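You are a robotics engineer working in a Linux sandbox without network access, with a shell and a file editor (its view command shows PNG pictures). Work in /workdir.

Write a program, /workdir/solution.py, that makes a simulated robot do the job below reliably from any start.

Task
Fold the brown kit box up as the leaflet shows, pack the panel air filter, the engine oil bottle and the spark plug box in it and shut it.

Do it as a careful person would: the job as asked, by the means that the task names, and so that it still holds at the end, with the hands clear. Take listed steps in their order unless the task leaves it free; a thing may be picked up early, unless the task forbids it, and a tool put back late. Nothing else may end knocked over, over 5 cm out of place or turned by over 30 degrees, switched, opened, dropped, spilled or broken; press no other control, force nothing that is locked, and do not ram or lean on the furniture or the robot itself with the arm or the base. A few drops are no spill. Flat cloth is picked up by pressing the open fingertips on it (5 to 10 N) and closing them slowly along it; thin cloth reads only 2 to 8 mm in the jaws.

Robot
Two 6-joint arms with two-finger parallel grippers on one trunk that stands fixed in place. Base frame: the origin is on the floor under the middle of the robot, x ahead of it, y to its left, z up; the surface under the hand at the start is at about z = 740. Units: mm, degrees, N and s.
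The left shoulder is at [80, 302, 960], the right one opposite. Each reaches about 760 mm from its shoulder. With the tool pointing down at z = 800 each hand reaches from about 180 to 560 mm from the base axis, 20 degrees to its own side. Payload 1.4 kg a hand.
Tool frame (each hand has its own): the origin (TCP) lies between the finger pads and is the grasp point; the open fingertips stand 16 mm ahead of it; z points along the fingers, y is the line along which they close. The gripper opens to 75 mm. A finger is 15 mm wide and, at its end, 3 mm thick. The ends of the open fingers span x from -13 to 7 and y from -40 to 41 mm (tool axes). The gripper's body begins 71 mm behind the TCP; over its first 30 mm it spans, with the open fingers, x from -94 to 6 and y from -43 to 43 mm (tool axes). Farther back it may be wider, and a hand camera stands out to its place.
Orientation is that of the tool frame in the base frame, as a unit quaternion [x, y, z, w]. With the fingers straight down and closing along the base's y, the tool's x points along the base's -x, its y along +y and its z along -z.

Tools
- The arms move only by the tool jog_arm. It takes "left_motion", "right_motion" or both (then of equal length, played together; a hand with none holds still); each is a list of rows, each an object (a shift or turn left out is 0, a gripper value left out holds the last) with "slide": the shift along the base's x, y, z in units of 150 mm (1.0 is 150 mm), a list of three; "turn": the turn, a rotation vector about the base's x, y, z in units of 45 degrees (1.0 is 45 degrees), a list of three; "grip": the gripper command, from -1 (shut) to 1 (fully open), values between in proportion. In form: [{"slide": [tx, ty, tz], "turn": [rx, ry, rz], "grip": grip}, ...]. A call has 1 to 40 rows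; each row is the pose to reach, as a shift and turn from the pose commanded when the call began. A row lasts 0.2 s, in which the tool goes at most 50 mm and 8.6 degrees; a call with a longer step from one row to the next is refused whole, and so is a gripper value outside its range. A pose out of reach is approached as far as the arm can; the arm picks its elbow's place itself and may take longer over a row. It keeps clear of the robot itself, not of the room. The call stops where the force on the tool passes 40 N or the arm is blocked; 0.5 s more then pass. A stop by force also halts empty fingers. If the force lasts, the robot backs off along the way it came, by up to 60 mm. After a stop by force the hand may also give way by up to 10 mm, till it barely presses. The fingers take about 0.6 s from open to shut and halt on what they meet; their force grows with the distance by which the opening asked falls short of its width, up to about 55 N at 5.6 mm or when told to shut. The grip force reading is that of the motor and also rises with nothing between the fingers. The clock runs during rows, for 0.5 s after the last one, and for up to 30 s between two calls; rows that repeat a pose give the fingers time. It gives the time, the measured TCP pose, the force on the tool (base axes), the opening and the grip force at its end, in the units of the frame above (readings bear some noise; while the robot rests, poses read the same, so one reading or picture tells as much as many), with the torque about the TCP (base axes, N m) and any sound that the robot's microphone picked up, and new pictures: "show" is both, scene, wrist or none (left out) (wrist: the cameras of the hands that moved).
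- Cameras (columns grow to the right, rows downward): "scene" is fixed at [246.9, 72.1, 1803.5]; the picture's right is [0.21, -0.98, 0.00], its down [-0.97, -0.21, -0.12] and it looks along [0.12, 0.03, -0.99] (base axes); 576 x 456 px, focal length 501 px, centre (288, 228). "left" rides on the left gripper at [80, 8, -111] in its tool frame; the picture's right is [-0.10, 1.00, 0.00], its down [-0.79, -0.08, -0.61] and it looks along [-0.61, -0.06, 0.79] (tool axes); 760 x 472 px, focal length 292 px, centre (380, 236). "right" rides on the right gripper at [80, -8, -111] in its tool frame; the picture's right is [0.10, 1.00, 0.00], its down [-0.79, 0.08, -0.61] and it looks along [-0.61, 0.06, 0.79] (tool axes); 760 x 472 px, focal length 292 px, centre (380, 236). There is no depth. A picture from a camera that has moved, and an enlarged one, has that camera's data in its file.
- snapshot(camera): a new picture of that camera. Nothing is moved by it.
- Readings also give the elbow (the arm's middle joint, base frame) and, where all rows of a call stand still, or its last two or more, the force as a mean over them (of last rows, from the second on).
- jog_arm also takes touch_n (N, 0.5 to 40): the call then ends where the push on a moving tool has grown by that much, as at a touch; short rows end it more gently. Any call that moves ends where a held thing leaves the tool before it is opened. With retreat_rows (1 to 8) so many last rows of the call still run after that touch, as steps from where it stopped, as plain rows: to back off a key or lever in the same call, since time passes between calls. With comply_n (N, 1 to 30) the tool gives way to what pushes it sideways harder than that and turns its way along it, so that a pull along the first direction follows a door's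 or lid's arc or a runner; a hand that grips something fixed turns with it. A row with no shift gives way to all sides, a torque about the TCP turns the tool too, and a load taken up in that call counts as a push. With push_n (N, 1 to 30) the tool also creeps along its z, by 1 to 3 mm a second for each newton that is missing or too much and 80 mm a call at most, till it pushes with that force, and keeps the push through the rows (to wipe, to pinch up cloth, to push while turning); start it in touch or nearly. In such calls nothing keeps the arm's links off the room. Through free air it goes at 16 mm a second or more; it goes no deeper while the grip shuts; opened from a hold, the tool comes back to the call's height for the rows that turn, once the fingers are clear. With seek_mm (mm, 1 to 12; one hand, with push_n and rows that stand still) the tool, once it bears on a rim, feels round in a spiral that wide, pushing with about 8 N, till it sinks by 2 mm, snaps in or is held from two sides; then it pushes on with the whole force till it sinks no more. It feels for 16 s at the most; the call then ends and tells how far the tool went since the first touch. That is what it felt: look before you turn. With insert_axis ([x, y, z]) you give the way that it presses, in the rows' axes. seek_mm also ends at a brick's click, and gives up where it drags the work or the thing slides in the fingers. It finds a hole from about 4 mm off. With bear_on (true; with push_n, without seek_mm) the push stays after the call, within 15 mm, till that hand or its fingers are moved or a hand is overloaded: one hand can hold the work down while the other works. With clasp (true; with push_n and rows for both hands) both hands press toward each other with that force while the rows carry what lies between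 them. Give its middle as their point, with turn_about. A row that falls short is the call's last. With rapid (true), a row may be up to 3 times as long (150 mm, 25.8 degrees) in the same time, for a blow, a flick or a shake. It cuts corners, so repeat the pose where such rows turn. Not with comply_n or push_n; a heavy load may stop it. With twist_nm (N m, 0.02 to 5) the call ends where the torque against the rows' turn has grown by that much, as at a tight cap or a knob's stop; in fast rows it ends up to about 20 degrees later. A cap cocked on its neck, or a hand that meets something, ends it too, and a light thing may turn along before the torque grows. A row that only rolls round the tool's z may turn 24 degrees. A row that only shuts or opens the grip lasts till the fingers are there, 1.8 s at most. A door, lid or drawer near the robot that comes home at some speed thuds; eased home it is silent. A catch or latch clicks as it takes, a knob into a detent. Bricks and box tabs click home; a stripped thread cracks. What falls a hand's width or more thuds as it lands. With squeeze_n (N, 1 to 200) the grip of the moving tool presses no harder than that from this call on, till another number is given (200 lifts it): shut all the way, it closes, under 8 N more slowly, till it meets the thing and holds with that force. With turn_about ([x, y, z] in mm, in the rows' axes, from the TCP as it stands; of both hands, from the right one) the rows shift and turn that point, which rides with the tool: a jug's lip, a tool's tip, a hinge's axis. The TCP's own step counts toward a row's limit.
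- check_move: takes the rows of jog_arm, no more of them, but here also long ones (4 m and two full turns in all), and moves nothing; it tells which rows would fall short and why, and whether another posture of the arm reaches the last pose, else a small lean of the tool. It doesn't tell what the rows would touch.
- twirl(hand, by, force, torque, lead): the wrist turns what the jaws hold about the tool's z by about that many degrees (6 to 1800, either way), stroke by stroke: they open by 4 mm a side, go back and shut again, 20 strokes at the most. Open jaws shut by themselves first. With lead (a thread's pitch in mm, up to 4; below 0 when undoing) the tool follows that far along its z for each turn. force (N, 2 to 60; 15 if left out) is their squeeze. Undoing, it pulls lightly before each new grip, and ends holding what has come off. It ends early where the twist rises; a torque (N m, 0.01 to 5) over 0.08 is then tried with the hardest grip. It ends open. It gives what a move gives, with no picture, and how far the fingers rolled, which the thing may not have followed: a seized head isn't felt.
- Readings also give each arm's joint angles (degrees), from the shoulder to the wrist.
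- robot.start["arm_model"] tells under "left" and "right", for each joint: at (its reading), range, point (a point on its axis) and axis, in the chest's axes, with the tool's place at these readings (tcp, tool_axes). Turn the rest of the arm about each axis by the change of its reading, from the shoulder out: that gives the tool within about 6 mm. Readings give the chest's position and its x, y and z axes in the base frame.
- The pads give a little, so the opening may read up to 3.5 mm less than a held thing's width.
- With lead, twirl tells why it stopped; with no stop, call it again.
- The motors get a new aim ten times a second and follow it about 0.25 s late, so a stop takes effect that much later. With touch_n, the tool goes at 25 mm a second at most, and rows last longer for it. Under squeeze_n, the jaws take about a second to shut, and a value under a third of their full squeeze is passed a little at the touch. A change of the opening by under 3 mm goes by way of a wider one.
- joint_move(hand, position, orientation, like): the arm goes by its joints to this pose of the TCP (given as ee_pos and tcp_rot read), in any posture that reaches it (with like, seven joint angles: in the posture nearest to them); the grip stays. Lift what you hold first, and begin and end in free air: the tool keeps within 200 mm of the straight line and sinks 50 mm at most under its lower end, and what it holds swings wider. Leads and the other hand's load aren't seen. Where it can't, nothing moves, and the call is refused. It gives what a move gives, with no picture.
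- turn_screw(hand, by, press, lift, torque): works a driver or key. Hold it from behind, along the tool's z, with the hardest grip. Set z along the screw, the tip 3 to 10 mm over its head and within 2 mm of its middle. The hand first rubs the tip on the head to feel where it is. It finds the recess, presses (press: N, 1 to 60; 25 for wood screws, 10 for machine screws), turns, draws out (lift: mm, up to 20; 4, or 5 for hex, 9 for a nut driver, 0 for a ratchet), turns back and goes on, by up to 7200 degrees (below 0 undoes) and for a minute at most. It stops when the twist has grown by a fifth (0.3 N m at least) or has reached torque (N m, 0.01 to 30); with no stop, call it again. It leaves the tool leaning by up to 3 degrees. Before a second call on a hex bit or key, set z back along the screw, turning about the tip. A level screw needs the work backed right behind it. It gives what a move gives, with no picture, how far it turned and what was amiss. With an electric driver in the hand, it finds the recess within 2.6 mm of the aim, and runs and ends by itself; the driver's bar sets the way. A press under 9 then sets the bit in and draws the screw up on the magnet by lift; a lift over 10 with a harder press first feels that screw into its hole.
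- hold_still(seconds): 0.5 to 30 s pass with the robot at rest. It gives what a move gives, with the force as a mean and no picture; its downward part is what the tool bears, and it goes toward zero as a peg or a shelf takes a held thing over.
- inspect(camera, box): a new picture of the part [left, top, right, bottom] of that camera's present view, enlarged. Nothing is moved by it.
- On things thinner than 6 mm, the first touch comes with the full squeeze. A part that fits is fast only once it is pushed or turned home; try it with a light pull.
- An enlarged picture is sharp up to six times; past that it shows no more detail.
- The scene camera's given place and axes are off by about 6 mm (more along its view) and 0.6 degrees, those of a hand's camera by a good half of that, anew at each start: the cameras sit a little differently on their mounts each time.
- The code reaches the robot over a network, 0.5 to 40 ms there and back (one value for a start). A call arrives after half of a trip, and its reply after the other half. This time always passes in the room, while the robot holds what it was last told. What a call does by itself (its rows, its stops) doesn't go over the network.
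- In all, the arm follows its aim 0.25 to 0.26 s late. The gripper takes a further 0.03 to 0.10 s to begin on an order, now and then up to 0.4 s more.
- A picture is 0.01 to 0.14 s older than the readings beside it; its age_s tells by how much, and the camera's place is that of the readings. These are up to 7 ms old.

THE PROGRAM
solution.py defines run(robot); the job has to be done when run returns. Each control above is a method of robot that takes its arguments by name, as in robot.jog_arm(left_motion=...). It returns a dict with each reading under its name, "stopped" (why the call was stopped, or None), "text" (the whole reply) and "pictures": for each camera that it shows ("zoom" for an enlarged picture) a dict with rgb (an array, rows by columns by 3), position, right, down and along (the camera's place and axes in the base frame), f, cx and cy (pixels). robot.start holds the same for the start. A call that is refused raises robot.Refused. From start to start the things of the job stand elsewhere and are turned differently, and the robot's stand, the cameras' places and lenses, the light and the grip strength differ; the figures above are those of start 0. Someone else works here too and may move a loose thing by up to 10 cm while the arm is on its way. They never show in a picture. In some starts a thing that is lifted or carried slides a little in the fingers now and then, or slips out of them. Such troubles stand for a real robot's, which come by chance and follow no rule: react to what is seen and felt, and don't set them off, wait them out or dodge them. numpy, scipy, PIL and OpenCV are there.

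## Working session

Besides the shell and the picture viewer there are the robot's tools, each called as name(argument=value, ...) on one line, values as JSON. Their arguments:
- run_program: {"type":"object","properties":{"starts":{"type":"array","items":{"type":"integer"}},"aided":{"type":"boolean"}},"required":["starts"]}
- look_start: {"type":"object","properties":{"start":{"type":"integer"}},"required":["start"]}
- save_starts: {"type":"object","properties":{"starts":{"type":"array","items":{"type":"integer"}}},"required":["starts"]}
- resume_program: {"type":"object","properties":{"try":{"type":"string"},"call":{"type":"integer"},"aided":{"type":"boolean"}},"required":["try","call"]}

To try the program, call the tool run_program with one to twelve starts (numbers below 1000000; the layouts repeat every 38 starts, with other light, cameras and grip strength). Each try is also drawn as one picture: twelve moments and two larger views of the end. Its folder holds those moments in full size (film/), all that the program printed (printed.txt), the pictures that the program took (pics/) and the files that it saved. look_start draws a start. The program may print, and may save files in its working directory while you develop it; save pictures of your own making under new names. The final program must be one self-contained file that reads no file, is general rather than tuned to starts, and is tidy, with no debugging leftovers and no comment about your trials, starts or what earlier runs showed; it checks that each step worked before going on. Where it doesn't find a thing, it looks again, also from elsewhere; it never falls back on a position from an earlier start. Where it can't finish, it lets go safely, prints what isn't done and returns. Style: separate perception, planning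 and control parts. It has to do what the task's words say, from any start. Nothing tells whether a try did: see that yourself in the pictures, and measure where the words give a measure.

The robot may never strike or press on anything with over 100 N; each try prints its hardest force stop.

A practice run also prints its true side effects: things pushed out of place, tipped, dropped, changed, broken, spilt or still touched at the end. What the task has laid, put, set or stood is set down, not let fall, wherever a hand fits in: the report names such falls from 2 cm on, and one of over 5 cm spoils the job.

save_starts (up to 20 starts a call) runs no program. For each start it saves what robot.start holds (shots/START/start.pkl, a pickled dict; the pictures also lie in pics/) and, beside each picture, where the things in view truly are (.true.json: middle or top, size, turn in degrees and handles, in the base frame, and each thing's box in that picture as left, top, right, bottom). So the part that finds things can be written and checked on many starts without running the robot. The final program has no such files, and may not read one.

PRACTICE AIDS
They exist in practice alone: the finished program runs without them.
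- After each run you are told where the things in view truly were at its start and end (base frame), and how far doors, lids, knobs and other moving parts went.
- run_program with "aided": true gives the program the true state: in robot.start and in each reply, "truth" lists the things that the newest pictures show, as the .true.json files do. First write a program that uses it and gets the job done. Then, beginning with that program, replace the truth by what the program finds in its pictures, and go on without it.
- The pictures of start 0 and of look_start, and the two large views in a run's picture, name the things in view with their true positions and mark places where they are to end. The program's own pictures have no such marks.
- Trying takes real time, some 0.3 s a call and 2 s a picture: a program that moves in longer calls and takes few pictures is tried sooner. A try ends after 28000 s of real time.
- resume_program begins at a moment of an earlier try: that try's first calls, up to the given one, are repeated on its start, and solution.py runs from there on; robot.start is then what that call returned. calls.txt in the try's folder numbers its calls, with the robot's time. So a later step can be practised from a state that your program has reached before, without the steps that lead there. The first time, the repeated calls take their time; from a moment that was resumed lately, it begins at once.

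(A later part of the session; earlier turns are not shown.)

View /workdir/tmp/a.png

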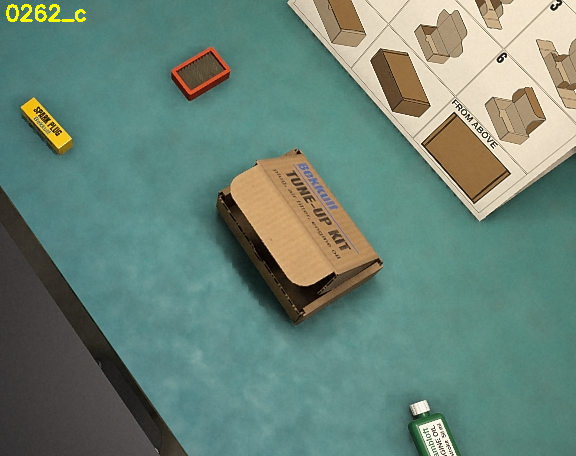

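```bash
cd /workdir; ls; ls dev; wc -l dev/*.py; cat mk lg
```

```text
dev
lg
mk
pics
runs
shots
solution.py
start0
tmp
box.py
core.py
e1.py
e10.py
e11.py
e12.py
e13.py
e14.py
e15.py
e16.py
e17.py
e18.py
e19.py
e2.py
e3.py
e4.py
e5.py
e6.py
e7.py
e8.py
e9.py
e_cal.py
fake.py
flat.py
geom.py
harness.py
kin.py
skills.py
   39 dev/box.py
  310 dev/core.py
   16 dev/e1.py
   25 dev/e10.py
   23 dev/e11.py
   17 dev/e12.py
   19 dev/e13.py
   24 dev/e14.py
   13 dev/e15.py
    6 dev/e16.py
   12 dev/e17.py
    6 dev/e18.py
    6 dev/e19.py
   20 dev/e2.py
   10 dev/e3.py
   32 dev/e4.py
   19 dev/e5.py
   15 dev/e6.py
   31 dev/e7.py
   25 dev/e8.py
   23 dev/e9.py
   29 dev/e_cal.py
   29 dev/fake.py
   48 dev/flat.py
   82 dev/geom.py
  107 dev/harness.py
  116 dev/kin.py
  476 dev/skills.py
 1578 total
#!/bin/bash
cd /workdir; cat dev/kin.py dev/flat.py dev/box.py dev/core.py dev/skills.py dev/geom.py dev/harness.py "$@" > solution.py; python3 -c "import solution"
python3 dev/fake.py 2>&1 | tail -${N:-12}
#!/bin/bash
cd /workdir; rm -f tmp/a.png; d=${1:-$(ls -d runs/* | tail -1)}; echo $d; cut -c1-260 $d/log.txt | tail -${N:-70}
python3 - <<E
import glob,cv2,numpy as np
F=sorted(glob.glob('$d/s_*.png'))[-12:]
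if F:
    I=[cv2.putText(cv2.imread(f),f.split('/s_')[1][:-4],(5,20),0,.7,(0,255,255),2) for f in F];w=max(i.shape[1] for i in I)
    I=[np.pad(i,((0,0),(0,w-i.shape[1]),(0,0))) for i in I];n=3 if w<700 else 1 if len(I)<4 else 2
    n=min(n,len(I));I+=[I[0]*0]*(-len(I)%n);M=np.vstack([np.hstack(I[k:k+n]) for k in range(0,len(I),n)])
    s=min(1,1300/M.shape[1],1000/M.shape[0]);cv2.imwrite('tmp/a.png',cv2.resize(M,None,fx=s,fy=s,interpolation=cv2.INTER_AREA))
E
```

```bash
cd /workdir; cat dev/core.py
```

```text
import re
LINK_MASSES = ((1, 1.5, (80, 0, 132)), (2, 1.0, (200, 0, 318)), (3, 0.47, (380, 0, 360)),
               (4, 0.4, (402, 0, 326)), (5, 0.7, (480, 0, 320)))
DOWN = tool_rot(-EZ, -EX)
TABLE = 740.0


def gravity_torques(hand, q):
    links, (points, axes) = link_poses(hand, q), arm_axes(hand)
    torques, mass, moment = np.zeros(6), 0.0, np.zeros(3)
    for j, m, centre in LINK_MASSES[::-1]:
        mass += m
        moment += m * apply(links[j], np.add(centre, [0, 300 * SIDE[hand], 960]))
        lever, axis = moment - mass * apply(links[j], points[j]), links[j][:3, :3] @ axes[j]
        torques[j] = 9.81e-3 * (lever[0] * axis[1] - lever[1] * axis[0])
    return torques


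def small_pose(x):
    return pose(rotvec(np.radians(x[3:6])), x[:3])


def pose_gap(A, B):
    D = inv(A) @ B
    return np.r_[D[:3, 3], np.degrees(log_rot(D[:3, :3]))]


class ArmModel:
    MEAN = np.r_[np.zeros(18), 0, 0.02, 0.06, 0.4, 0.3, 0]
    SPREAD = np.r_[20, 20, 10, 1, 1, 0.3, 2, 1, 1, 4, 4, 4, 4, 4, 6, 0.35, 0.35, 0.35, 0.01, 0.02, 0.04, 0.1, 0.2, 0.01]

    def __init__(self, hand, start):
        self.hand, self.views = hand, []
        self.given_mount = inv(read_pose(start, hand)) @ cam_pose(start["pictures"][hand])
        self.set(self.MEAN)

    def set(self, x):
        shoulder = pose(None, [60, 300 * SIDE[self.hand], 920])
        self.x, self.base = x, shoulder @ small_pose(x[:6]) @ inv(shoulder)
        self.mount = self.given_mount @ small_pose(x[12:18])

    def bend(self, torques):
        return self.x[6:12] + self.x[18:24] * torques + 0.08 * np.tanh(torques / 0.03) * [0, 0, 0, 1, 1, 0]

    def tool(self, q, torques=None):
        torques = gravity_torques(self.hand, q) if torques is None else torques
        return self.base @ forward(self.hand, q + self.bend(torques))

    def joints(self, T):
        q = inverse(self.hand, inv(self.base) @ T)
        return None if q is None else q - self.bend(gravity_torques(self.hand, q - self.x[6:12]))

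    def margin(self, T):
        q = inverse(self.hand, inv(self.base) @ T)
        if q is None:
            return -99.0
        q = q - self.x[6:12]
        return min(np.min(q - Q_LOW), np.min(Q_HIGH - q), q[2] - 25, 110 - abs(q[5]))

    def learn(self, q, camera):
        self.views.append((q, gravity_torques(self.hand, q), camera))

        def misfit(x):
            self.set(x)
            gaps = [pose_gap(self.tool(q, t), c @ inv(self.mount)) for q, t, c in self.views]
            return np.r_[np.ravel(gaps / np.array([0.5, 0.5, 0.4, 0.12, 0.12, 0.12])), (x - self.MEAN) / self.SPREAD]

        fit = least_squares(misfit, self.x + 1e-3, method="lm", x_scale=self.SPREAD)
        self.set(fit.x)
        return fit.fun[:-len(self.x)].reshape(-1, 6)


def blend(A, B, t):
    return pose(rotvec(t * log_rot(B[:3, :3] @ A[:3, :3].T)) @ A[:3, :3], A[:3, 3] + t * (B[:3, 3] - A[:3, 3]))


def at(R, place, point=(0, 0, 16)):
    return pose(R, np.asarray(place, float) - R @ np.asarray(point, float))


MOTOR_GIVE = np.array([0.17, 0.15, 0.11, 3.4, 4.3, 4.8])
LINK_GIVE = np.array([0.12, 0.03, 0.10, 0.35, 0.4, 0.45])
DEAD_BAND = np.array([0.08, 0.18, 0.16, 0.3, 0.33, 0.35])


def joint_torques(hand, q, wrench):
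    return wrench @ jacobian(hand, q, forward(hand, q)[:3, 3]) / 1000


class Aim:
    """A pose of the tool, and the force that a point of it is to exert there."""

    def __init__(self, T, force=(0, 0, 0), point=(0, 0, 16), opening=None):
        self.T, self.opening = T, opening
        self.wrench = np.r_[force, np.cross(T[:3, :3] @ np.asarray(point, float), force)]

    def toward(self, other, t):
        between = Aim(blend(self.T, other.T, t), opening=self.opening + t * (other.opening - self.opening))
        between.wrench = self.wrench + t * (other.wrench - self.wrench)
        return between


class Arms:
    clicks = 0

    def __init__(self, robot):
        self.robot, self.last = robot, robot.start
        self.model = {h: ArmModel(h, robot.start) for h in HANDS}
        self.command = {h: read_pose(robot.start, h) for h in HANDS}
        self.goal = {h: Aim(self.where(h), opening=75) for h in HANDS}
        self.lead = {h: (self.q(h), np.zeros(6)) for h in HANDS}

    def q(self, hand):
        return inverse(hand, read_pose(self.last, hand))

    def where(self, hand):
        q = self.q(hand)
        felt = np.r_[self.force(hand), np.multiply(self.last[hand + "_ft_torque"], 1000)]
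        felt *= max(0, 1 - 2 / (np.linalg.norm(felt[:3]) + 1e-6))
        return self.model[hand].tool(q + joint_torques(hand, q, felt) * LINK_GIVE)

    def aim(self, hand):
        return self.goal[hand].T

    def force(self, hand):
        return np.array(self.last.get(hand + "_mean force", self.last[hand + "_wrist_force"]))

    def order(self, hand, aim):
        q = self.model[hand].joints(aim.T)
        before, lead = self.lead[hand]
        lead = np.clip(lead + 2 * (q - before), -DEAD_BAND, DEAD_BAND)
        self.lead[hand] = q, lead
        return forward(hand, q + lead + joint_torques(hand, q, aim.wrench) * (MOTOR_GIVE + LINK_GIVE))

    def swing(self, hand, T):
        q = self.model[hand].joints(T)
        C = forward(hand, q)
        self.last = self.robot.joint_move(hand=hand, position=C[:3, 3].tolist(), like=np.insert(q, 2, 0).tolist(),
                                          orientation=Rotation.from_matrix(C[:3, :3]).as_quat().tolist())
        self.command[hand], self.goal[hand] = C, Aim(T, opening=self.goal[hand].opening)

    def move(self, paths, speed=150.0, opening=None, settle=0, carrying=False, **options):
        paths = {h: [self.goal[h]] + [a if isinstance(a, Aim) else Aim(a, opening=(opening or {}).get(h)) for a in (p if isinstance(p, list) else [p])] for h, p in paths.items()}
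        rows = {h: [] for h in paths}
        for k in range(1, len(next(iter(paths.values())))):
            gaps = [pose_gap(p[k - 1].T, p[k].T) for p in paths.values()]
            step = min(speed / 5, 42)
            loads = [np.linalg.norm((p[k].wrench - p[k - 1].wrench)[:3]) for p in paths.values()]
            n = int(np.ceil(max(max((np.linalg.norm(g[:3]) + 2 * f) / step, np.linalg.norm(g[3:]) / min(7.0, step) + f / 8, 0.1) for g, f in zip(gaps, loads))))
            for h, p in paths.items():
                if p[k].opening is None:
                    p[k].opening = p[k - 1].opening
                rows[h] += [p[k - 1].toward(p[k], (i + 1) / n) for i in range(n)]
        rows = {h: r + r[-1:] * settle for h, r in rows.items()}
        while all(rows.values()):
            done = self.play({h: r[:40] for h, r in rows.items()}, options)
            stop = self.last["stopped"] or any("out of reach" in key for key in self.last) and "out of reach"
            rows = {h: r[done:] for h, r in rows.items()}
            if stop:
                for h in rows:
                    self.rebase(h)
                if "left the tool" not in stop or carrying:
                    raise RuntimeError(stop)
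                print("  (", stop, ")")
                rows = {h: [self.goal[h].toward(r[0], 0.5)] + r if r else r for h, r in rows.items()}

    def play(self, rows, options):
        motions, orders = {}, {h: [self.order(h, aim) for aim in r] for h, r in rows.items()}
        for h, C in self.command.items():
            if h in rows:
                motions[h + "_motion"] = [{"slide": ((T[:3, 3] - C[:3, 3]) / 150).tolist(), "grip": aim.opening / 37.5 - 1,
                                           "turn": (log_rot(T[:3, :3] @ C[:3, :3].T) / (np.pi / 4)).tolist()} for T, aim in zip(orders[h], rows[h])]
        self.last = self.robot.jog_arm(**motions, **options)
        self.clicks += str(self.last.get("heard")).count("click")
        stop = re.search(r"row (\d+)", self.last["stopped"] or "")
        for h in rows:
            done = int(stop[1]) if stop else len(rows[h])
            self.command[h], self.goal[h] = orders[h][done - 1], rows[h][done - 1]
        return done

    def rebase(self, hand):
        self.command[hand] = read_pose(self.last, hand)
        self.goal[hand] = Aim(self.model[hand].tool(self.q(hand)), opening=self.goal[hand].opening)
        self.lead[hand] = self.q(hand), np.zeros(6)

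    def grip(self, hand, opening, **options):
        self.last = self.robot.jog_arm(**{hand + "_motion": [{"grip": opening / 37.5 - 1}]}, **options)
        self.clicks += str(self.last.get("heard")).count("click")
        self.goal[hand].opening = opening
        if self.last["stopped"]:
            print("  (grip", self.last["stopped"], ")")
            self.rebase(hand)
        return self.last[hand + "_opening"]


def colour_masks(rgb):
    im = cv2.GaussianBlur(rgb.astype('f4'), (0, 0), .7)
    r, g, b = im[..., 0], im[..., 1], im[..., 2]
    return (r > 1.08 * g) & (r < 1.6 * g) & (g > 1.12 * b) & (r > 80), (g > 1.15 * r) & (b > 1.1 * r) & (g > 45)


def search_blank(p, C, yaws, cell=4.0):
    X, Y = np.meshgrid(np.arange(-150, 1050, cell), np.arange(-650, 650, cell))
    Pc = apply(inv(C), np.dstack([X, Y, np.full_like(X, TABLE + CARD)]))
    uv = project(p, Pc).astype('f4')
    uv[Pc[..., 2] < 30] = -9
    card, teal = colour_masks(p['rgb'])
    seen = cv2.remap((1.3 * card - 0.7 * teal - 0.3).astype('f4'), uv[..., 0], uv[..., 1], cv2.INTER_LINEAR)
    n, best = int(320 / cell), (-1, None)
    for yaw in yaws:
        shape = np.zeros((2 * n + 1, 2 * n + 1), 'u1')
        cv2.fillPoly(shape, [np.round((OUTLINE @ rot(EZ, yaw)[:2, :2].T / cell + n) * 16).astype('i4')], 1, shift=4)
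        template = 2 * shape.astype('f4') - cv2.dilate(shape, np.ones((11, 11), 'u1'))
        _, score, _, (i, j) = cv2.minMaxLoc(cv2.matchTemplate(seen, template, cv2.TM_CCORR))
        score /= np.abs(template).sum()
        if score > best[0]:
            best = (score, pose(rot(EZ, yaw), [X[j + n, i + n], Y[j + n, i + n], TABLE + CARD / 2]))
    return best


def planar(x):
    return pose(rot(EZ, x[2]), [x[0], x[1], 0])


def fit_flat_planar(p, C, B, reaches):
    for reach in reaches:
        P, uv, n = flat_matches(p, inv(C) @ B, reach)
        o = least_squares(lambda x: ((project(p, apply(inv(C) @ B @ planar(x), P)) - uv) * n).sum(1), np.zeros(3), loss='cauchy', f_scale=reach / 6)
        B = B @ planar(o.x)
    return B


def yaw_of(T):
    return np.degrees(np.arctan2(T[1, 0], T[0, 0]))


class World:
    def __init__(self, robot):
        self.robot, self.arms = robot, Arms(robot)
        self.lens = {k: robot.start['pictures']['scene'][k] for k in ('f', 'cx', 'cy')}
        self.scene = cam_pose(robot.start['pictures']['scene'])

    def zoom(self, points):
        uv = project(self.lens, apply(inv(self.scene), points))
        lo, hi = np.maximum(uv.min(0) - 8, 0), np.minimum(uv.max(0) + 8, [2 * self.lens['cx'], 2 * self.lens['cy']])
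        return self.robot.inspect(camera='scene', box=[int(v) for v in np.r_[lo, hi]])['pictures']['zoom']

    def park(self, h):
        self.arms.swing(h, pose(DOWN, [200, 500 * SIDE[h], 1000]))

    def calibrate(self):
        A = self.arms
        for h in HANDS:
            self.park(h)
        p = self.robot.snapshot(camera='scene')['pictures']['scene']
        score, B = search_blank(p, self.scene, range(0, 360, 4))
        B = fit_flat_planar(p, self.scene, B, (10, 5, 3))
        z = self.zoom(apply(B, np.c_[OUTLINE, np.zeros(len(OUTLINE))]))
        B = fit_flat_planar(z, self.scene, B, (8, 4))
        C0 = self.scene
        for reach in (6, 3):
            P, uv, n = flat_matches(z, inv(self.scene) @ B, reach)
            o = least_squares(lambda x: np.r_[((project(z, apply(inv(C0 @ small_pose(x)) @ B, P)) - uv) * n).sum(1) / .4, x / [6, 6, 12, .6, .6, .6]], np.zeros(6), loss='soft_l1')
            self.scene = C0 @ small_pose(o.x)
        print('blank', score, B[:3, 3], yaw_of(B), len(P), o.x)
        B = anchor(self, B)
        self.box = B
        for h in HANDS:
            s = SIDE[h]
            for k, (tilt, turn, roll) in enumerate([(15, 0, 0), (15, 0, 70), (15, 0, -70), (30, 50, 0), (30, -50, 30), (40, 0, 90), (40, 0, -90)]):
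                c = apply(B, [0, 40, 0])
                head = np.degrees(np.arctan2(c[1] - 300 * s, c[0] - 60))
                R = rot(EZ, head + turn) @ rot(EY, -tilt) @ rot(EZ, roll - turn) @ DOWN
                look = R @ unit([-.35, 0, .93])
                T = at(R, c - look * 300, (80, 0, -111))
                T[2, 3] = max(T[2, 3], TABLE + 110)
                while A.model[h].margin(T) < 8:
                    T[:3, 3] -= 10 * rot(EZ, head)[:, 0]
                A.swing(h, T)
                A.move({h: T}, show='wrist')
                p = A.last['pictures'][h]
                C = A.where(h) @ A.model[h].mount
                Bs = search_blank(p, C, yaw_of(B) + np.arange(-12, 13, 3))[1] if k == 0 else B
                M, m, e = fit_flat(p, inv(C) @ Bs)
                r = A.model[h].learn(A.q(h), B @ inv(M))
            print(h, np.abs(r).max(0).round(1), A.model[h].x[:18].round(1))
            self.park(h)


class Side:
    """One hand's view of the box: u away from the robot, v toward that hand's side, z up from the creases."""

    def __init__(self, box, hand):
        yaw = yaw_of(box)
        self.hand, self.sign = hand, SIDE[hand]
        self.turn, self.centre = rot(EZ, yaw - 90 * round(yaw / 90)), box[:3, 3]

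    def vector(self, v):
        return self.turn @ np.multiply(v, [1, self.sign, 1])

    def point(self, p):
        return self.centre + self.vector(p)

    def stance(self, pitch=0, lean=0, turn=0, roll=0, nod=0):
        s = -self.sign
        return self.turn @ rot(EZ, s * turn) @ rot(EY, -nod) @ rot(EX, s * lean) @ rot(EY, -pitch) @ rot(EZ, s * roll) @ DOWN

    def aim(self, place, stance, point=(0, 0, 16), force=(0, 0, 0), opening=None):
        point = np.multiply(point, [1, self.sign, 1])
        return Aim(at(self.stance(*stance), self.point(place), point), self.vector(force), point, opening)
```

```bash
cd /workdir; cat dev/skills.py | head -420
```

```text
def sd(a):
    return np.sin(np.radians(a))


def cd(a):
    return np.cos(np.radians(a))


def other(hand):
    return HANDS[hand == "left"]


NOOKS = {"notch": ((0, -112), (0, -1)), "front ear": ((151, -67), (0.7, -0.7)), "back ear": ((151, 67), (0.7, 0.7)),
         "wing": ((108, 124), (0.92, 0.4)), "tuck": ((88, 230), (0.8, 0.6))}
NOOK_PAIRS = (("front ear", "tuck"), ("front ear", "back ear"), ("front ear", "wing"), ("notch", "tuck"))
HAND_CORNERS = np.array([(x, y, z) for x, y0, z in ((6, 45, -55), (-94, 45, -55), (-94, 45, -101), (6, 45, -101), (97, 22, -104), (97, 22, -134), (-10, 35, -190))
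                         for y in (y0, -y0)] + [(6, 0, 16)], float)


def reachable(arms, hand, T, margin=5):
    corners = apply(T, HAND_CORNERS)
    plate = np.hypot((corners[:, 0] - 150).clip(0), (abs(corners[:, 2] - 830) - 45).clip(0))
    return plate.min() > 25 and arms.model[hand].margin(T) > margin


def table_touch(hand, place):
    tilt = np.clip((np.hypot(place[0] - 60, place[1] - 300 * SIDE[hand]) - 420) / 4.5, 0, 50)
    return at(rot(EY, -tilt) @ rot(EZ, -90 * SIDE[hand]) @ DOWN, np.add(place, EZ * 1.5 * sd(tilt)))


def plan_slide(arms, box, goal):
    middle = pose(None, [0, 55, 0])
    stations = [blend(box @ middle, goal @ middle, t) @ inv(middle) for t in np.linspace(0, 1, 13)]
    best = (0, None)
    for first, second in NOOK_PAIRS:
        for mirror in (1, -1):
            nooks = [np.array(NOOKS[first]) * [mirror, 1], np.array(NOOKS[second]) * [-mirror, 1]]
            for held in (dict(zip(HANDS, nooks)), dict(zip(HANDS, nooks[::-1]))):
                def touch(station, gap=-4, height=0):
                    return {h: table_touch(h, apply(station, [*(n[0] + gap * n[1]), height - CARD / 2])) for h, n in held.items()}
                steps, skew = [], 0
                for station in stations:
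                    T = touch(station)
                    across = unit(T["left"][:3, 3] - T["right"][:3, 3])[1]
                    if across < 0.55 or not all(reachable(arms, h, P) for h, P in touch(station, 12, 45).items()):
                        break
                    steps, skew = steps + [T], max(skew, 1 - across)
                score = len(steps) - skew - 0.3 * (first == "notch" or second == "wing")
                if len(steps) > 1 and score > best[0]:
                    end = stations[len(steps) - 1]
                    best = score, (touch(box, 14), steps, touch(end, 14))
    return best[1]


def raised(T, height):
    return pose(None, [0, 0, height]) @ T


def feel_table(A, poses):
    """Lowers the fingertips from just above the given poses; gives how much higher than there the table is."""
    A.move({h: raised(T, 3) for h, T in poses.items()}, speed=40)
    free, found = {h: A.force(h)[2] for h in poses}, {}
    for depth in (-2.5, -4.5, -7):
        A.move({h: raised(T, depth) for h, T in poses.items() if h not in found}, speed=20)
        for h in set(poses) - set(found):
            push = A.force(h)[2] - free[h]
            height = A.model[h].tool(A.q(h))[2, 3] - poses[h][2, 3]
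            if push > 3.5 or height - depth > 1.8 or depth < -6:
                found[h] = height + 0.08 * push
        if len(found) == len(poses):
            break
    return found


def slide_blank(W, goal):
    A = W.arms
    first, along, last = plan_slide(A, W.box, goal)
    for h in HANDS:
        A.swing(h, raised(first[h], 75))
    A.move({h: raised(first[h], 10) for h in HANDS}, opening={h: 0 for h in HANDS}, settle=3)
    level = feel_table(A, first)
    A.move({h: [raised(step[h], level[h] - 0.2) for step in [first] + along] for h in HANDS}, speed=60)
    A.move({h: [raised(blend(along[-1][h], last[h], 0.5), 3), raised(last[h], 50)] for h in HANDS})


def arc(u, hinge_at, radius, angle, behind=0.0):
    return np.array([u, hinge_at + radius * cd(angle) + behind * sd(angle), radius * sd(angle) - behind * cd(angle)])


def arc_force(angle, turning, inward=0.0):
    return np.array([0, -turning * sd(angle) - inward * cd(angle), turning * cd(angle) - inward * sd(angle)])


class Hold:
    def __init__(self, W, hand, u, v, stance, point=(6, 0, 16), press=20):
        self.arms, self.hand, self.side = W.arms, hand, Side(W.box, hand)
        self.place, self.stance, self.point, self.press = np.array([u, v, CARD / 2]), stance, point, press

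    def above(self, height, shift=(0, 0)):
        return self.side.aim(self.place + [*shift, height], self.stance, self.point, opening=0)

    def against(self, force=(0, 0, 0), share=0.7):
        return self.side.aim(self.place, self.stance, self.point, (-share * force[0], share * force[1], -self.press), 0)

    def take(self):
        self.arms.move({self.hand: self.above(12)}, settle=2)
        self.arms.move({self.hand: [self.above(-1.5), self.against()]}, speed=80)

    def leave(self, height=80, shift=(0, 0)):
        self.arms.move({self.hand: [self.above(0), self.above(12), self.above(height, shift)]})


def pry(W, hand, hold, u, hinge_at, length, lift, stages, curl=0.0):
    A, side = W.arms, Side(W.box, hand)

    def tip(angle, gap=0, height=0, force=(0, 0, 0)):
        radius = length * (1 - curl * (angle / 40) ** 2) + gap
        return side.aim(arc(u, hinge_at, radius, angle, CARD / 2) + height * EZ, (0, 5.5), (0, 20, 16), force, 40)

    A.swing(hand, tip(0, 6, 70).T)
    A.move({hand: tip(0, 5, 10)}, settle=1)
    level = feel_table(A, {hand: tip(0, 5).T})[hand]
    for top, thrust in stages:
        A.move({hand: [tip(0, 5, level - 1), tip(0, -8, level - 1)]}, speed=40)
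        angles = np.r_[0, np.linspace(0, top, 5)]
        forces = [arc_force(a, lift * min(1, a / 14) - 3 * (a == 0), thrust) for a in angles]
        A.move({hand: [tip(a, 0, level, f) for a, f in zip(angles, forces)], hold.hand: [hold.against(f) for f in forces]}, speed=90)
        W.note("pried")
        A.move({hand: [tip(top / 3, force=arc_force(0, 0, thrust / 2)), tip(top / 4, 8)], hold.hand: [hold.against()] * 2}, speed=80)
        W.note("set")


class Pusher:
    """A shut hand whose tip gets under the front or back wall and turns it about its crease."""

    def __init__(self, W, hand, last_lean, u=-20):
        self.W, self.arms, self.hand, self.side = W, W.arms, hand, Side(W.box, hand)
        self.last_lean, self.u = last_lean, u

    def tip(self, v, z, lean=58, force=(0, 0, 0)):
        return self.side.aim((self.u, v, z), (20, lean), (3, 0, 16), force, 0)

    def behind(self, angle, force=(0, 0, 0), radius=49):
        return self.tip(*arc(0, 59, radius, angle, 4)[1:], np.interp(angle, (20, 138), (58, self.last_lean)), force)

    def wedge(self, hold):
        self.arms.move({self.hand: self.tip(126, 3)}, speed=80)
        self.arms.move({self.hand: [self.tip(116, 3), self.tip(108, 4)], hold.hand: [hold.against(), hold.against((0, -8, 0))]}, speed=60)
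        self.W.note("in")

    def turn(self, hold, first, last):
        angles = np.linspace(first, last, 2 + int((last - first) / 10))
        forces = [arc_force(a, min(5.3, (a - first) / 4 + 1)) for a in angles]
        self.arms.move({self.hand: [self.behind(a, f) for a, f in zip(angles, forces)], hold.hand: [hold.against(f) for f in forces]}, speed=80)
        self.W.note(last)

    def release(self, hold, last):
        angles = np.linspace(last, 0.45 * last, 6)[1:]
        self.arms.move({self.hand: [self.behind(a) for a in angles], hold.hand: [hold.against() for a in angles]}, speed=100)
        self.W.note("back")


def fold_back_wall(W, hand):
    A, push = W.arms, Pusher(W, hand, 35)
    hold = Hold(W, other(hand), -10, 5, (0, 50), (0, 2, 16))
    A.move({hand: [push.side.aim((-20, 330, 40), (0, 10), (0, 20, 16)), push.tip(310, 20, 50), push.tip(300, 8), push.tip(255, 12)]})
    A.move({hand: [push.tip(*arc(0, 117, r, a, 3)[1:]) for a, r in ((20, 140), (40, 140), (58, 130), (66, 95), (66, 40))]})
    W.note("up")
    push.wedge(hold)
    push.turn(hold, 12, 80)
    push.release(hold, 80)
    hold.leave(15)
    hold = Hold(W, hold.hand, -10, 45, (0, 54), (0, 2, 16))
    hold.take()
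    push.turn(hold, 40, 145)
    hold.leave(25, (0, 30))
    W.note("left")
    A.move({hold.hand: [hold.side.aim(arc(-10, -14, 95, a, 3) + 36 * EZ, (10, 70), opening=0) for a in (15, 35, 55, 70)]})
    W.note("lid back")
    A.last = W.robot.hold_still(seconds=3)
    A.move({hold.hand: hold.above(40, (0, 30))})
    hold.take()
    push.release(hold, 145)
    A.move({hand: [push.tip(140, 30), push.tip(260, 80, 40)]})
    hold.leave(70, (0, 100))


def fold_front_wall(W, hand):
    A, push = W.arms, Pusher(W, hand, 52, -30)
    hold = Hold(W, other(hand), -30, 10, (28, 0))
    A.move({hold.hand: [hold.side.aim((-60, 260, 260), (28, 20)), hold.above(250)]})
    hold.take()
    W.note("held")
    A.move({hand: push.tip(140, 25)})
    push.wedge(hold)
    push.turn(hold, 12, 145)
    A.last = W.robot.hold_still(seconds=8)
    push.release(hold, 145)
    A.move({hand: [push.tip(140, 40), push.tip(200, 120, 40)]})
    hold.leave(100)


def carry_by_front_wall(W, hand, goal, wall=86):
    A, side = W.arms, Side(W.box, hand)

    def grasp(height, t=0):
        return blend(W.box, goal, t) @ inv(W.box) @ side.aim((-40, -59 - height * cd(wall), height * sd(wall)), (25, wall - 90)).T

    A.move({hand: grasp(90)}, opening={hand: 60})
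    A.move({hand: grasp(30)})
    A.grip(hand, 0)
    W.note("gripped")
    A.move({hand: [grasp(31, t) for t in np.linspace(0, 1, 9)]}, speed=80)
    W.note("carried")
    A.grip(hand, 50)
    A.move({hand: grasp(120, 1)})
    W.box = goal


def ear_point(end, wall, angle, radius, height, behind):
    """A place behind the outer face of the front (end -1) or back (end 1) ear."""
    inward, out = radius * sd(angle) - behind * cd(angle), radius * cd(angle) + behind * sd(angle)
    return np.array([end * (59 + height * cd(wall) - inward * sd(wall)), 90 + out, height * sd(wall) + inward * cd(wall)])


EAR_STANCES = {1: ((10, 35, 35, 38), (55, 45, 20, 5), (0, 0, 0, 0), (0, -15, -45, -60)),
               -1: ((35, 25, 5, -5), (10, 20, 25, 24), (0, 0, 0, 0), (-60, -55, -40, -20))}


def ear_aim(side, end, angle, push=0):
    stance = [np.interp(angle, (0, 60, 110, 150), v) for v in EAR_STANCES[end]]
    place = ear_point(end, 80 - 4 * end, angle, np.interp(angle, (60, 110), (44, 41)), np.interp(angle, (80, 140), (24, 10)), 4)
    return side.aim(place, stance, force=(-end * push * cd(angle), -push * sd(angle), 0), opening=0)


def fold_ears(W, hand):
    A, side = W.arms, Side(W.box, hand)
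    for end in (1, -1):
        start = ear_aim(side, end, -25).T
        near = pose(None, side.vector((0, 30, 0) if end > 0 else (0, 0, 50))) @ start
        if end > 0:
            A.swing(hand, raised(start, 30) @ pose(None, [0, 0, -60]))
        A.move({hand: [near, start]}, opening={hand: 0})
        for angles in (range(-10, 100, 15), range(110, 171, 15)):
            A.move({hand: [ear_aim(side, end, a, np.clip(a / 15, 0, 1.5)) for a in angles]})
            W.note(angles[-1])
        A.last = W.robot.hold_still(seconds=6)
        if end > 0:
            A.move({hand: [ear_aim(side, end, a) for a in range(150, 59, -15)] + [side.aim((0, 150, 80), (30, 30))]})
        else:
            A.move({hand: [raised(ear_aim(side, end, a).T, z) for a, z in ((150, 8), (130, 18), (110, 20), (90, 22), (90, 70))]})
        W.note("back")


def wall_aim(side, angle, push=0):
    """Angles up to 90 raise the outer wall; the next 180 roll the inner wall over."""
    over = max(angle - 90, 0)
    place = arc(0, 93.2, 58, min(angle, 90)) + arc(0, 0, 6.8, angle - over / 2) + arc(0, 0, np.interp(angle, (195, 240, 265), (43, 39, 30)), angle, np.interp(angle, (150, 200), (4, 1.4)))
    opening = np.interp(angle, (110, 160), (0, 1)) * (np.interp(angle, (180, 230), (104, 95)) - place[1])
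    stance = np.interp(angle, (20, 130), (15, 34)), np.interp(angle, (20, 90, 170, 215), (58, 45, 15, 0))
    return side.aim(place, stance, (0, -max(opening, 0) / 2, 16), arc_force(angle, push), max(opening, 0))


class FrontGrip:
    """A hand that holds the box by its front wall, on its own side of the notch."""
    edge = 215

    def __init__(self, W, hand):
        self.arms, self.hand, self.side = W.arms, hand, Side(W.box, hand)

    def aim(self, u=-59, z=30, force=(0, 0, 0), opening=0):
        return self.side.aim((u, 42, z), (0, 35, 0, 90), force=force, opening=opening)

    def take(self):
        self.arms.swing(self.hand, self.aim(-68, 100).T)
        self.arms.move({self.hand: [self.aim(-68, 80, opening=50)] * 3 + [self.aim(-68, opening=50), self.aim(-63, opening=24), self.aim(opening=8)]}, settle=1)
        self.arms.grip(self.hand, 0)

    def tilted(self, angle):
        return hinge(self.side.point((0, self.edge, 0)), -self.side.sign * self.side.vector(EX), angle) @ self.aim().T

    def against(self, force=(0, 0, 0)):
        return self.aim(force=(0, 0.7 * force[1], -10))

    def leave(self):
        self.arms.move({self.hand: self.aim()})
        self.arms.grip(self.hand, 40)
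        self.arms.move({self.hand: self.aim(z=110, opening=40)})


class EarGrip(FrontGrip):
    """A hand that holds the box by the back ear on its own side, and so keeps the back wall upright."""

    def aim(self, wall=87.5, z=0, force=(0, 0, 0), opening=0):
        corner = self.side.point((59, 88, 0))
        T = hinge(corner, self.side.turn @ EY, 92 - wall) @ self.side.aim((24, 85, 16), (46, 0, -7)).T
        return Aim(raised(T, z), self.side.vector(force), apply(inv(T), corner), opening)

    def against(self, force=(0, 0, 0)):
        return self.aim(force=(0, 0.7 * force[1], -6))

    def take(self):
        A, hand = self.arms, self.hand
        A.swing(hand, self.aim(80, 80).T)
        A.move({hand: [self.aim(76, 55, opening=40)] * 3 + [self.aim(68, opening=40), self.aim(68, opening=10)]}, settle=1)
        A.grip(hand, 0, squeeze_n=6)
        A.move({hand: [self.aim(a) for a in (74, 80, 86, 92)] + [self.aim(92, -3), self.aim(92)]}, speed=50)
        A.grip(hand, 0, squeeze_n=200)
        A.move({hand: self.against()})

    def leave(self):
        self.arms.move({self.hand: self.aim()})
        self.arms.grip(self.hand, 36)
        self.arms.move({self.hand: self.aim(z=70, opening=36)})


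class WallGrip(FrontGrip):
    """A hand that holds the box by the finished side wall on its own side."""
    edge = 95

    def aim(self, z=36, force=(0, 0, 0), opening=0):
        return self.side.aim((0, 90, z), (25, 0), (0, 0, 0), force, opening)

    def take(self):
        self.arms.move({self.hand: [self.aim(90, opening=50)] * 3 + [self.aim(opening=50)]})
        self.arms.grip(self.hand, 0, squeeze_n=25)

    def leave(self):
        self.arms.move({self.hand: self.aim()})
        self.arms.grip(self.hand, 40, squeeze_n=200)
        self.arms.move({self.hand: self.aim(z=110, opening=40)})


def roll_side(W, hand, hold):
    A, side = W.arms, Side(W.box, hand)
    A.swing(hand, side.aim((0, 250, 60), (15, 58)).T)
    A.move({hand: side.aim((0, 240, 10), (15, 58), opening=0), hold.hand: hold.tilted(6)}, settle=2)
    W.note("tilted")
    A.move({hand: side.aim((0, 200, 10), (15, 58))})
    A.move({hold.hand: [hold.aim(), hold.against()]}, speed=60)
    W.note("down")
    for angles in (np.arange(15, 211, 15), (225, 240), (250, 260), (270,)):
        pushes = np.interp(angles, (15, 30, 90, 110, 180, 230), (0, 1.5, 1.5, 2.5, 3.5, 0))
        A.move({hand: [wall_aim(side, a, f) for a, f in zip(angles, pushes)], hold.hand: [hold.against(arc_force(a, f)) for a, f in zip(angles, pushes)]}, speed=80)
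        W.note(angles[-1])
    A.grip(hand, 0, squeeze_n=6)
    W.note("shut " + tab(W, hand[0].upper()))
    A.move({hand: raised(wall_aim(side, 270).T, -20)}, speed=30)
    W.note("dragged " + tab(W, hand[0].upper()))
    A.grip(hand, 30, squeeze_n=200)
    A.move({hand: side.aim((0, 88, 72), (15, 0))})
    A.grip(hand, 0)
    A.move({hand: [side.aim((0, 88, 59.5), (15, 0), (4, 0, 16), (0, 0, -f)) for f in (0, 28, 28, 0)] + [side.aim((0, 88, 75), (15, 0))]}, speed=100)
    W.note("pressed")


def fold_side(W, hand):
    hold = EarGrip(W, other(hand))
    hold.take()
    W.note("held")
    front = FrontGrip(W, hand)
    front.take()
    W.note("front")
    front.leave()
    roll_side(W, hand, hold)
    hold.leave()


def fold_other_side(W, hand):
    hold = WallGrip(W, other(hand))
    hold.take()
    W.note("held")
    roll_side(W, hand, hold)
    hold.leave()


def lid_poses(box, gape, wing=0, tuck=0):
    return panel_poses(box, dict(B=87, lid=93 - gape, Lw=wing, Rw=wing, tuck=tuck))


def wing_aim(box, hand, gape, wing, back=0, opening=None):
    s, slant = -SIDE[hand], 40
    grasp = at(tool_rot([-s * sd(slant), -cd(slant), 0], [s * cd(slant), -sd(slant), 0]), [s * 121, 189, 0], (0, 0, 16 + back))
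    return Aim(lid_poses(box, gape, wing)[hand[0].upper() + "w"] @ grasp, opening=opening)


def tuck_aim(box, hand, gape, tuck, back=0, opening=None):
    s, slant = -SIDE[hand], 50
    grasp = at(tool_rot([-s * sd(slant), -cd(slant), 0], [s * cd(slant), -sd(slant), 0]), [s * 25, 252, 0], (0, 0, 16 + back))
    return Aim(lid_poses(box, gape, 0, tuck)["tuck"] @ grasp, opening=opening)


def lid_press(side, gape, height=0, force=0, along=70, v=30):
    normal = np.array([sd(gape), 0, cd(gape)])
    place = np.array([62 - along * cd(gape), v, 58 + along * sd(gape)]) + (1.4 + height) * normal
    return side.aim(place, (5, 48), (6, 2, 16), -force * normal, 0)


def crease_tuck(W, hand):
    A, helper = W.arms, other(hand)
    A.swing(helper, wing_aim(W.box, helper, 97, 0, 55).T)
    A.swing(hand, tuck_aim(W.box, hand, 97, 0, 70).T)
    A.move({hand: [tuck_aim(W.box, hand, 97, 0, b, 70) for b in (70, 70, 70, 0)], helper: [wing_aim(W.box, helper, 97, 0, b, 70) for b in (55, 55, 55, 0)]})
    A.move({hand: tuck_aim(W.box, hand, 97, 0, 0, 0), helper: wing_aim(W.box, helper, 97, 0, 0, 0)}, settle=4)
    W.note("gripped")
    steps = ((99, 30), (101, 60), (102, 84), (102, 84), (100, 60), (98, 40))
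    A.move({hand: [tuck_aim(W.box, hand, g, t) for g, t in steps], helper: [wing_aim(W.box, helper, g, 0) for g, t in steps]})
    W.note("creased")
    A.grip(hand, 40)
    A.move({hand: tuck_aim(W.box, hand, 98, 40, 90)})
    W.note("free")


def enter_wings(W, hand):
    A = W.arms
    A.move({hand: [wing_aim(W.box, hand, 98, 0, b, 60) for b in (70, 0)]})
    A.grip(hand, 0)
    W.note("gripped")
```

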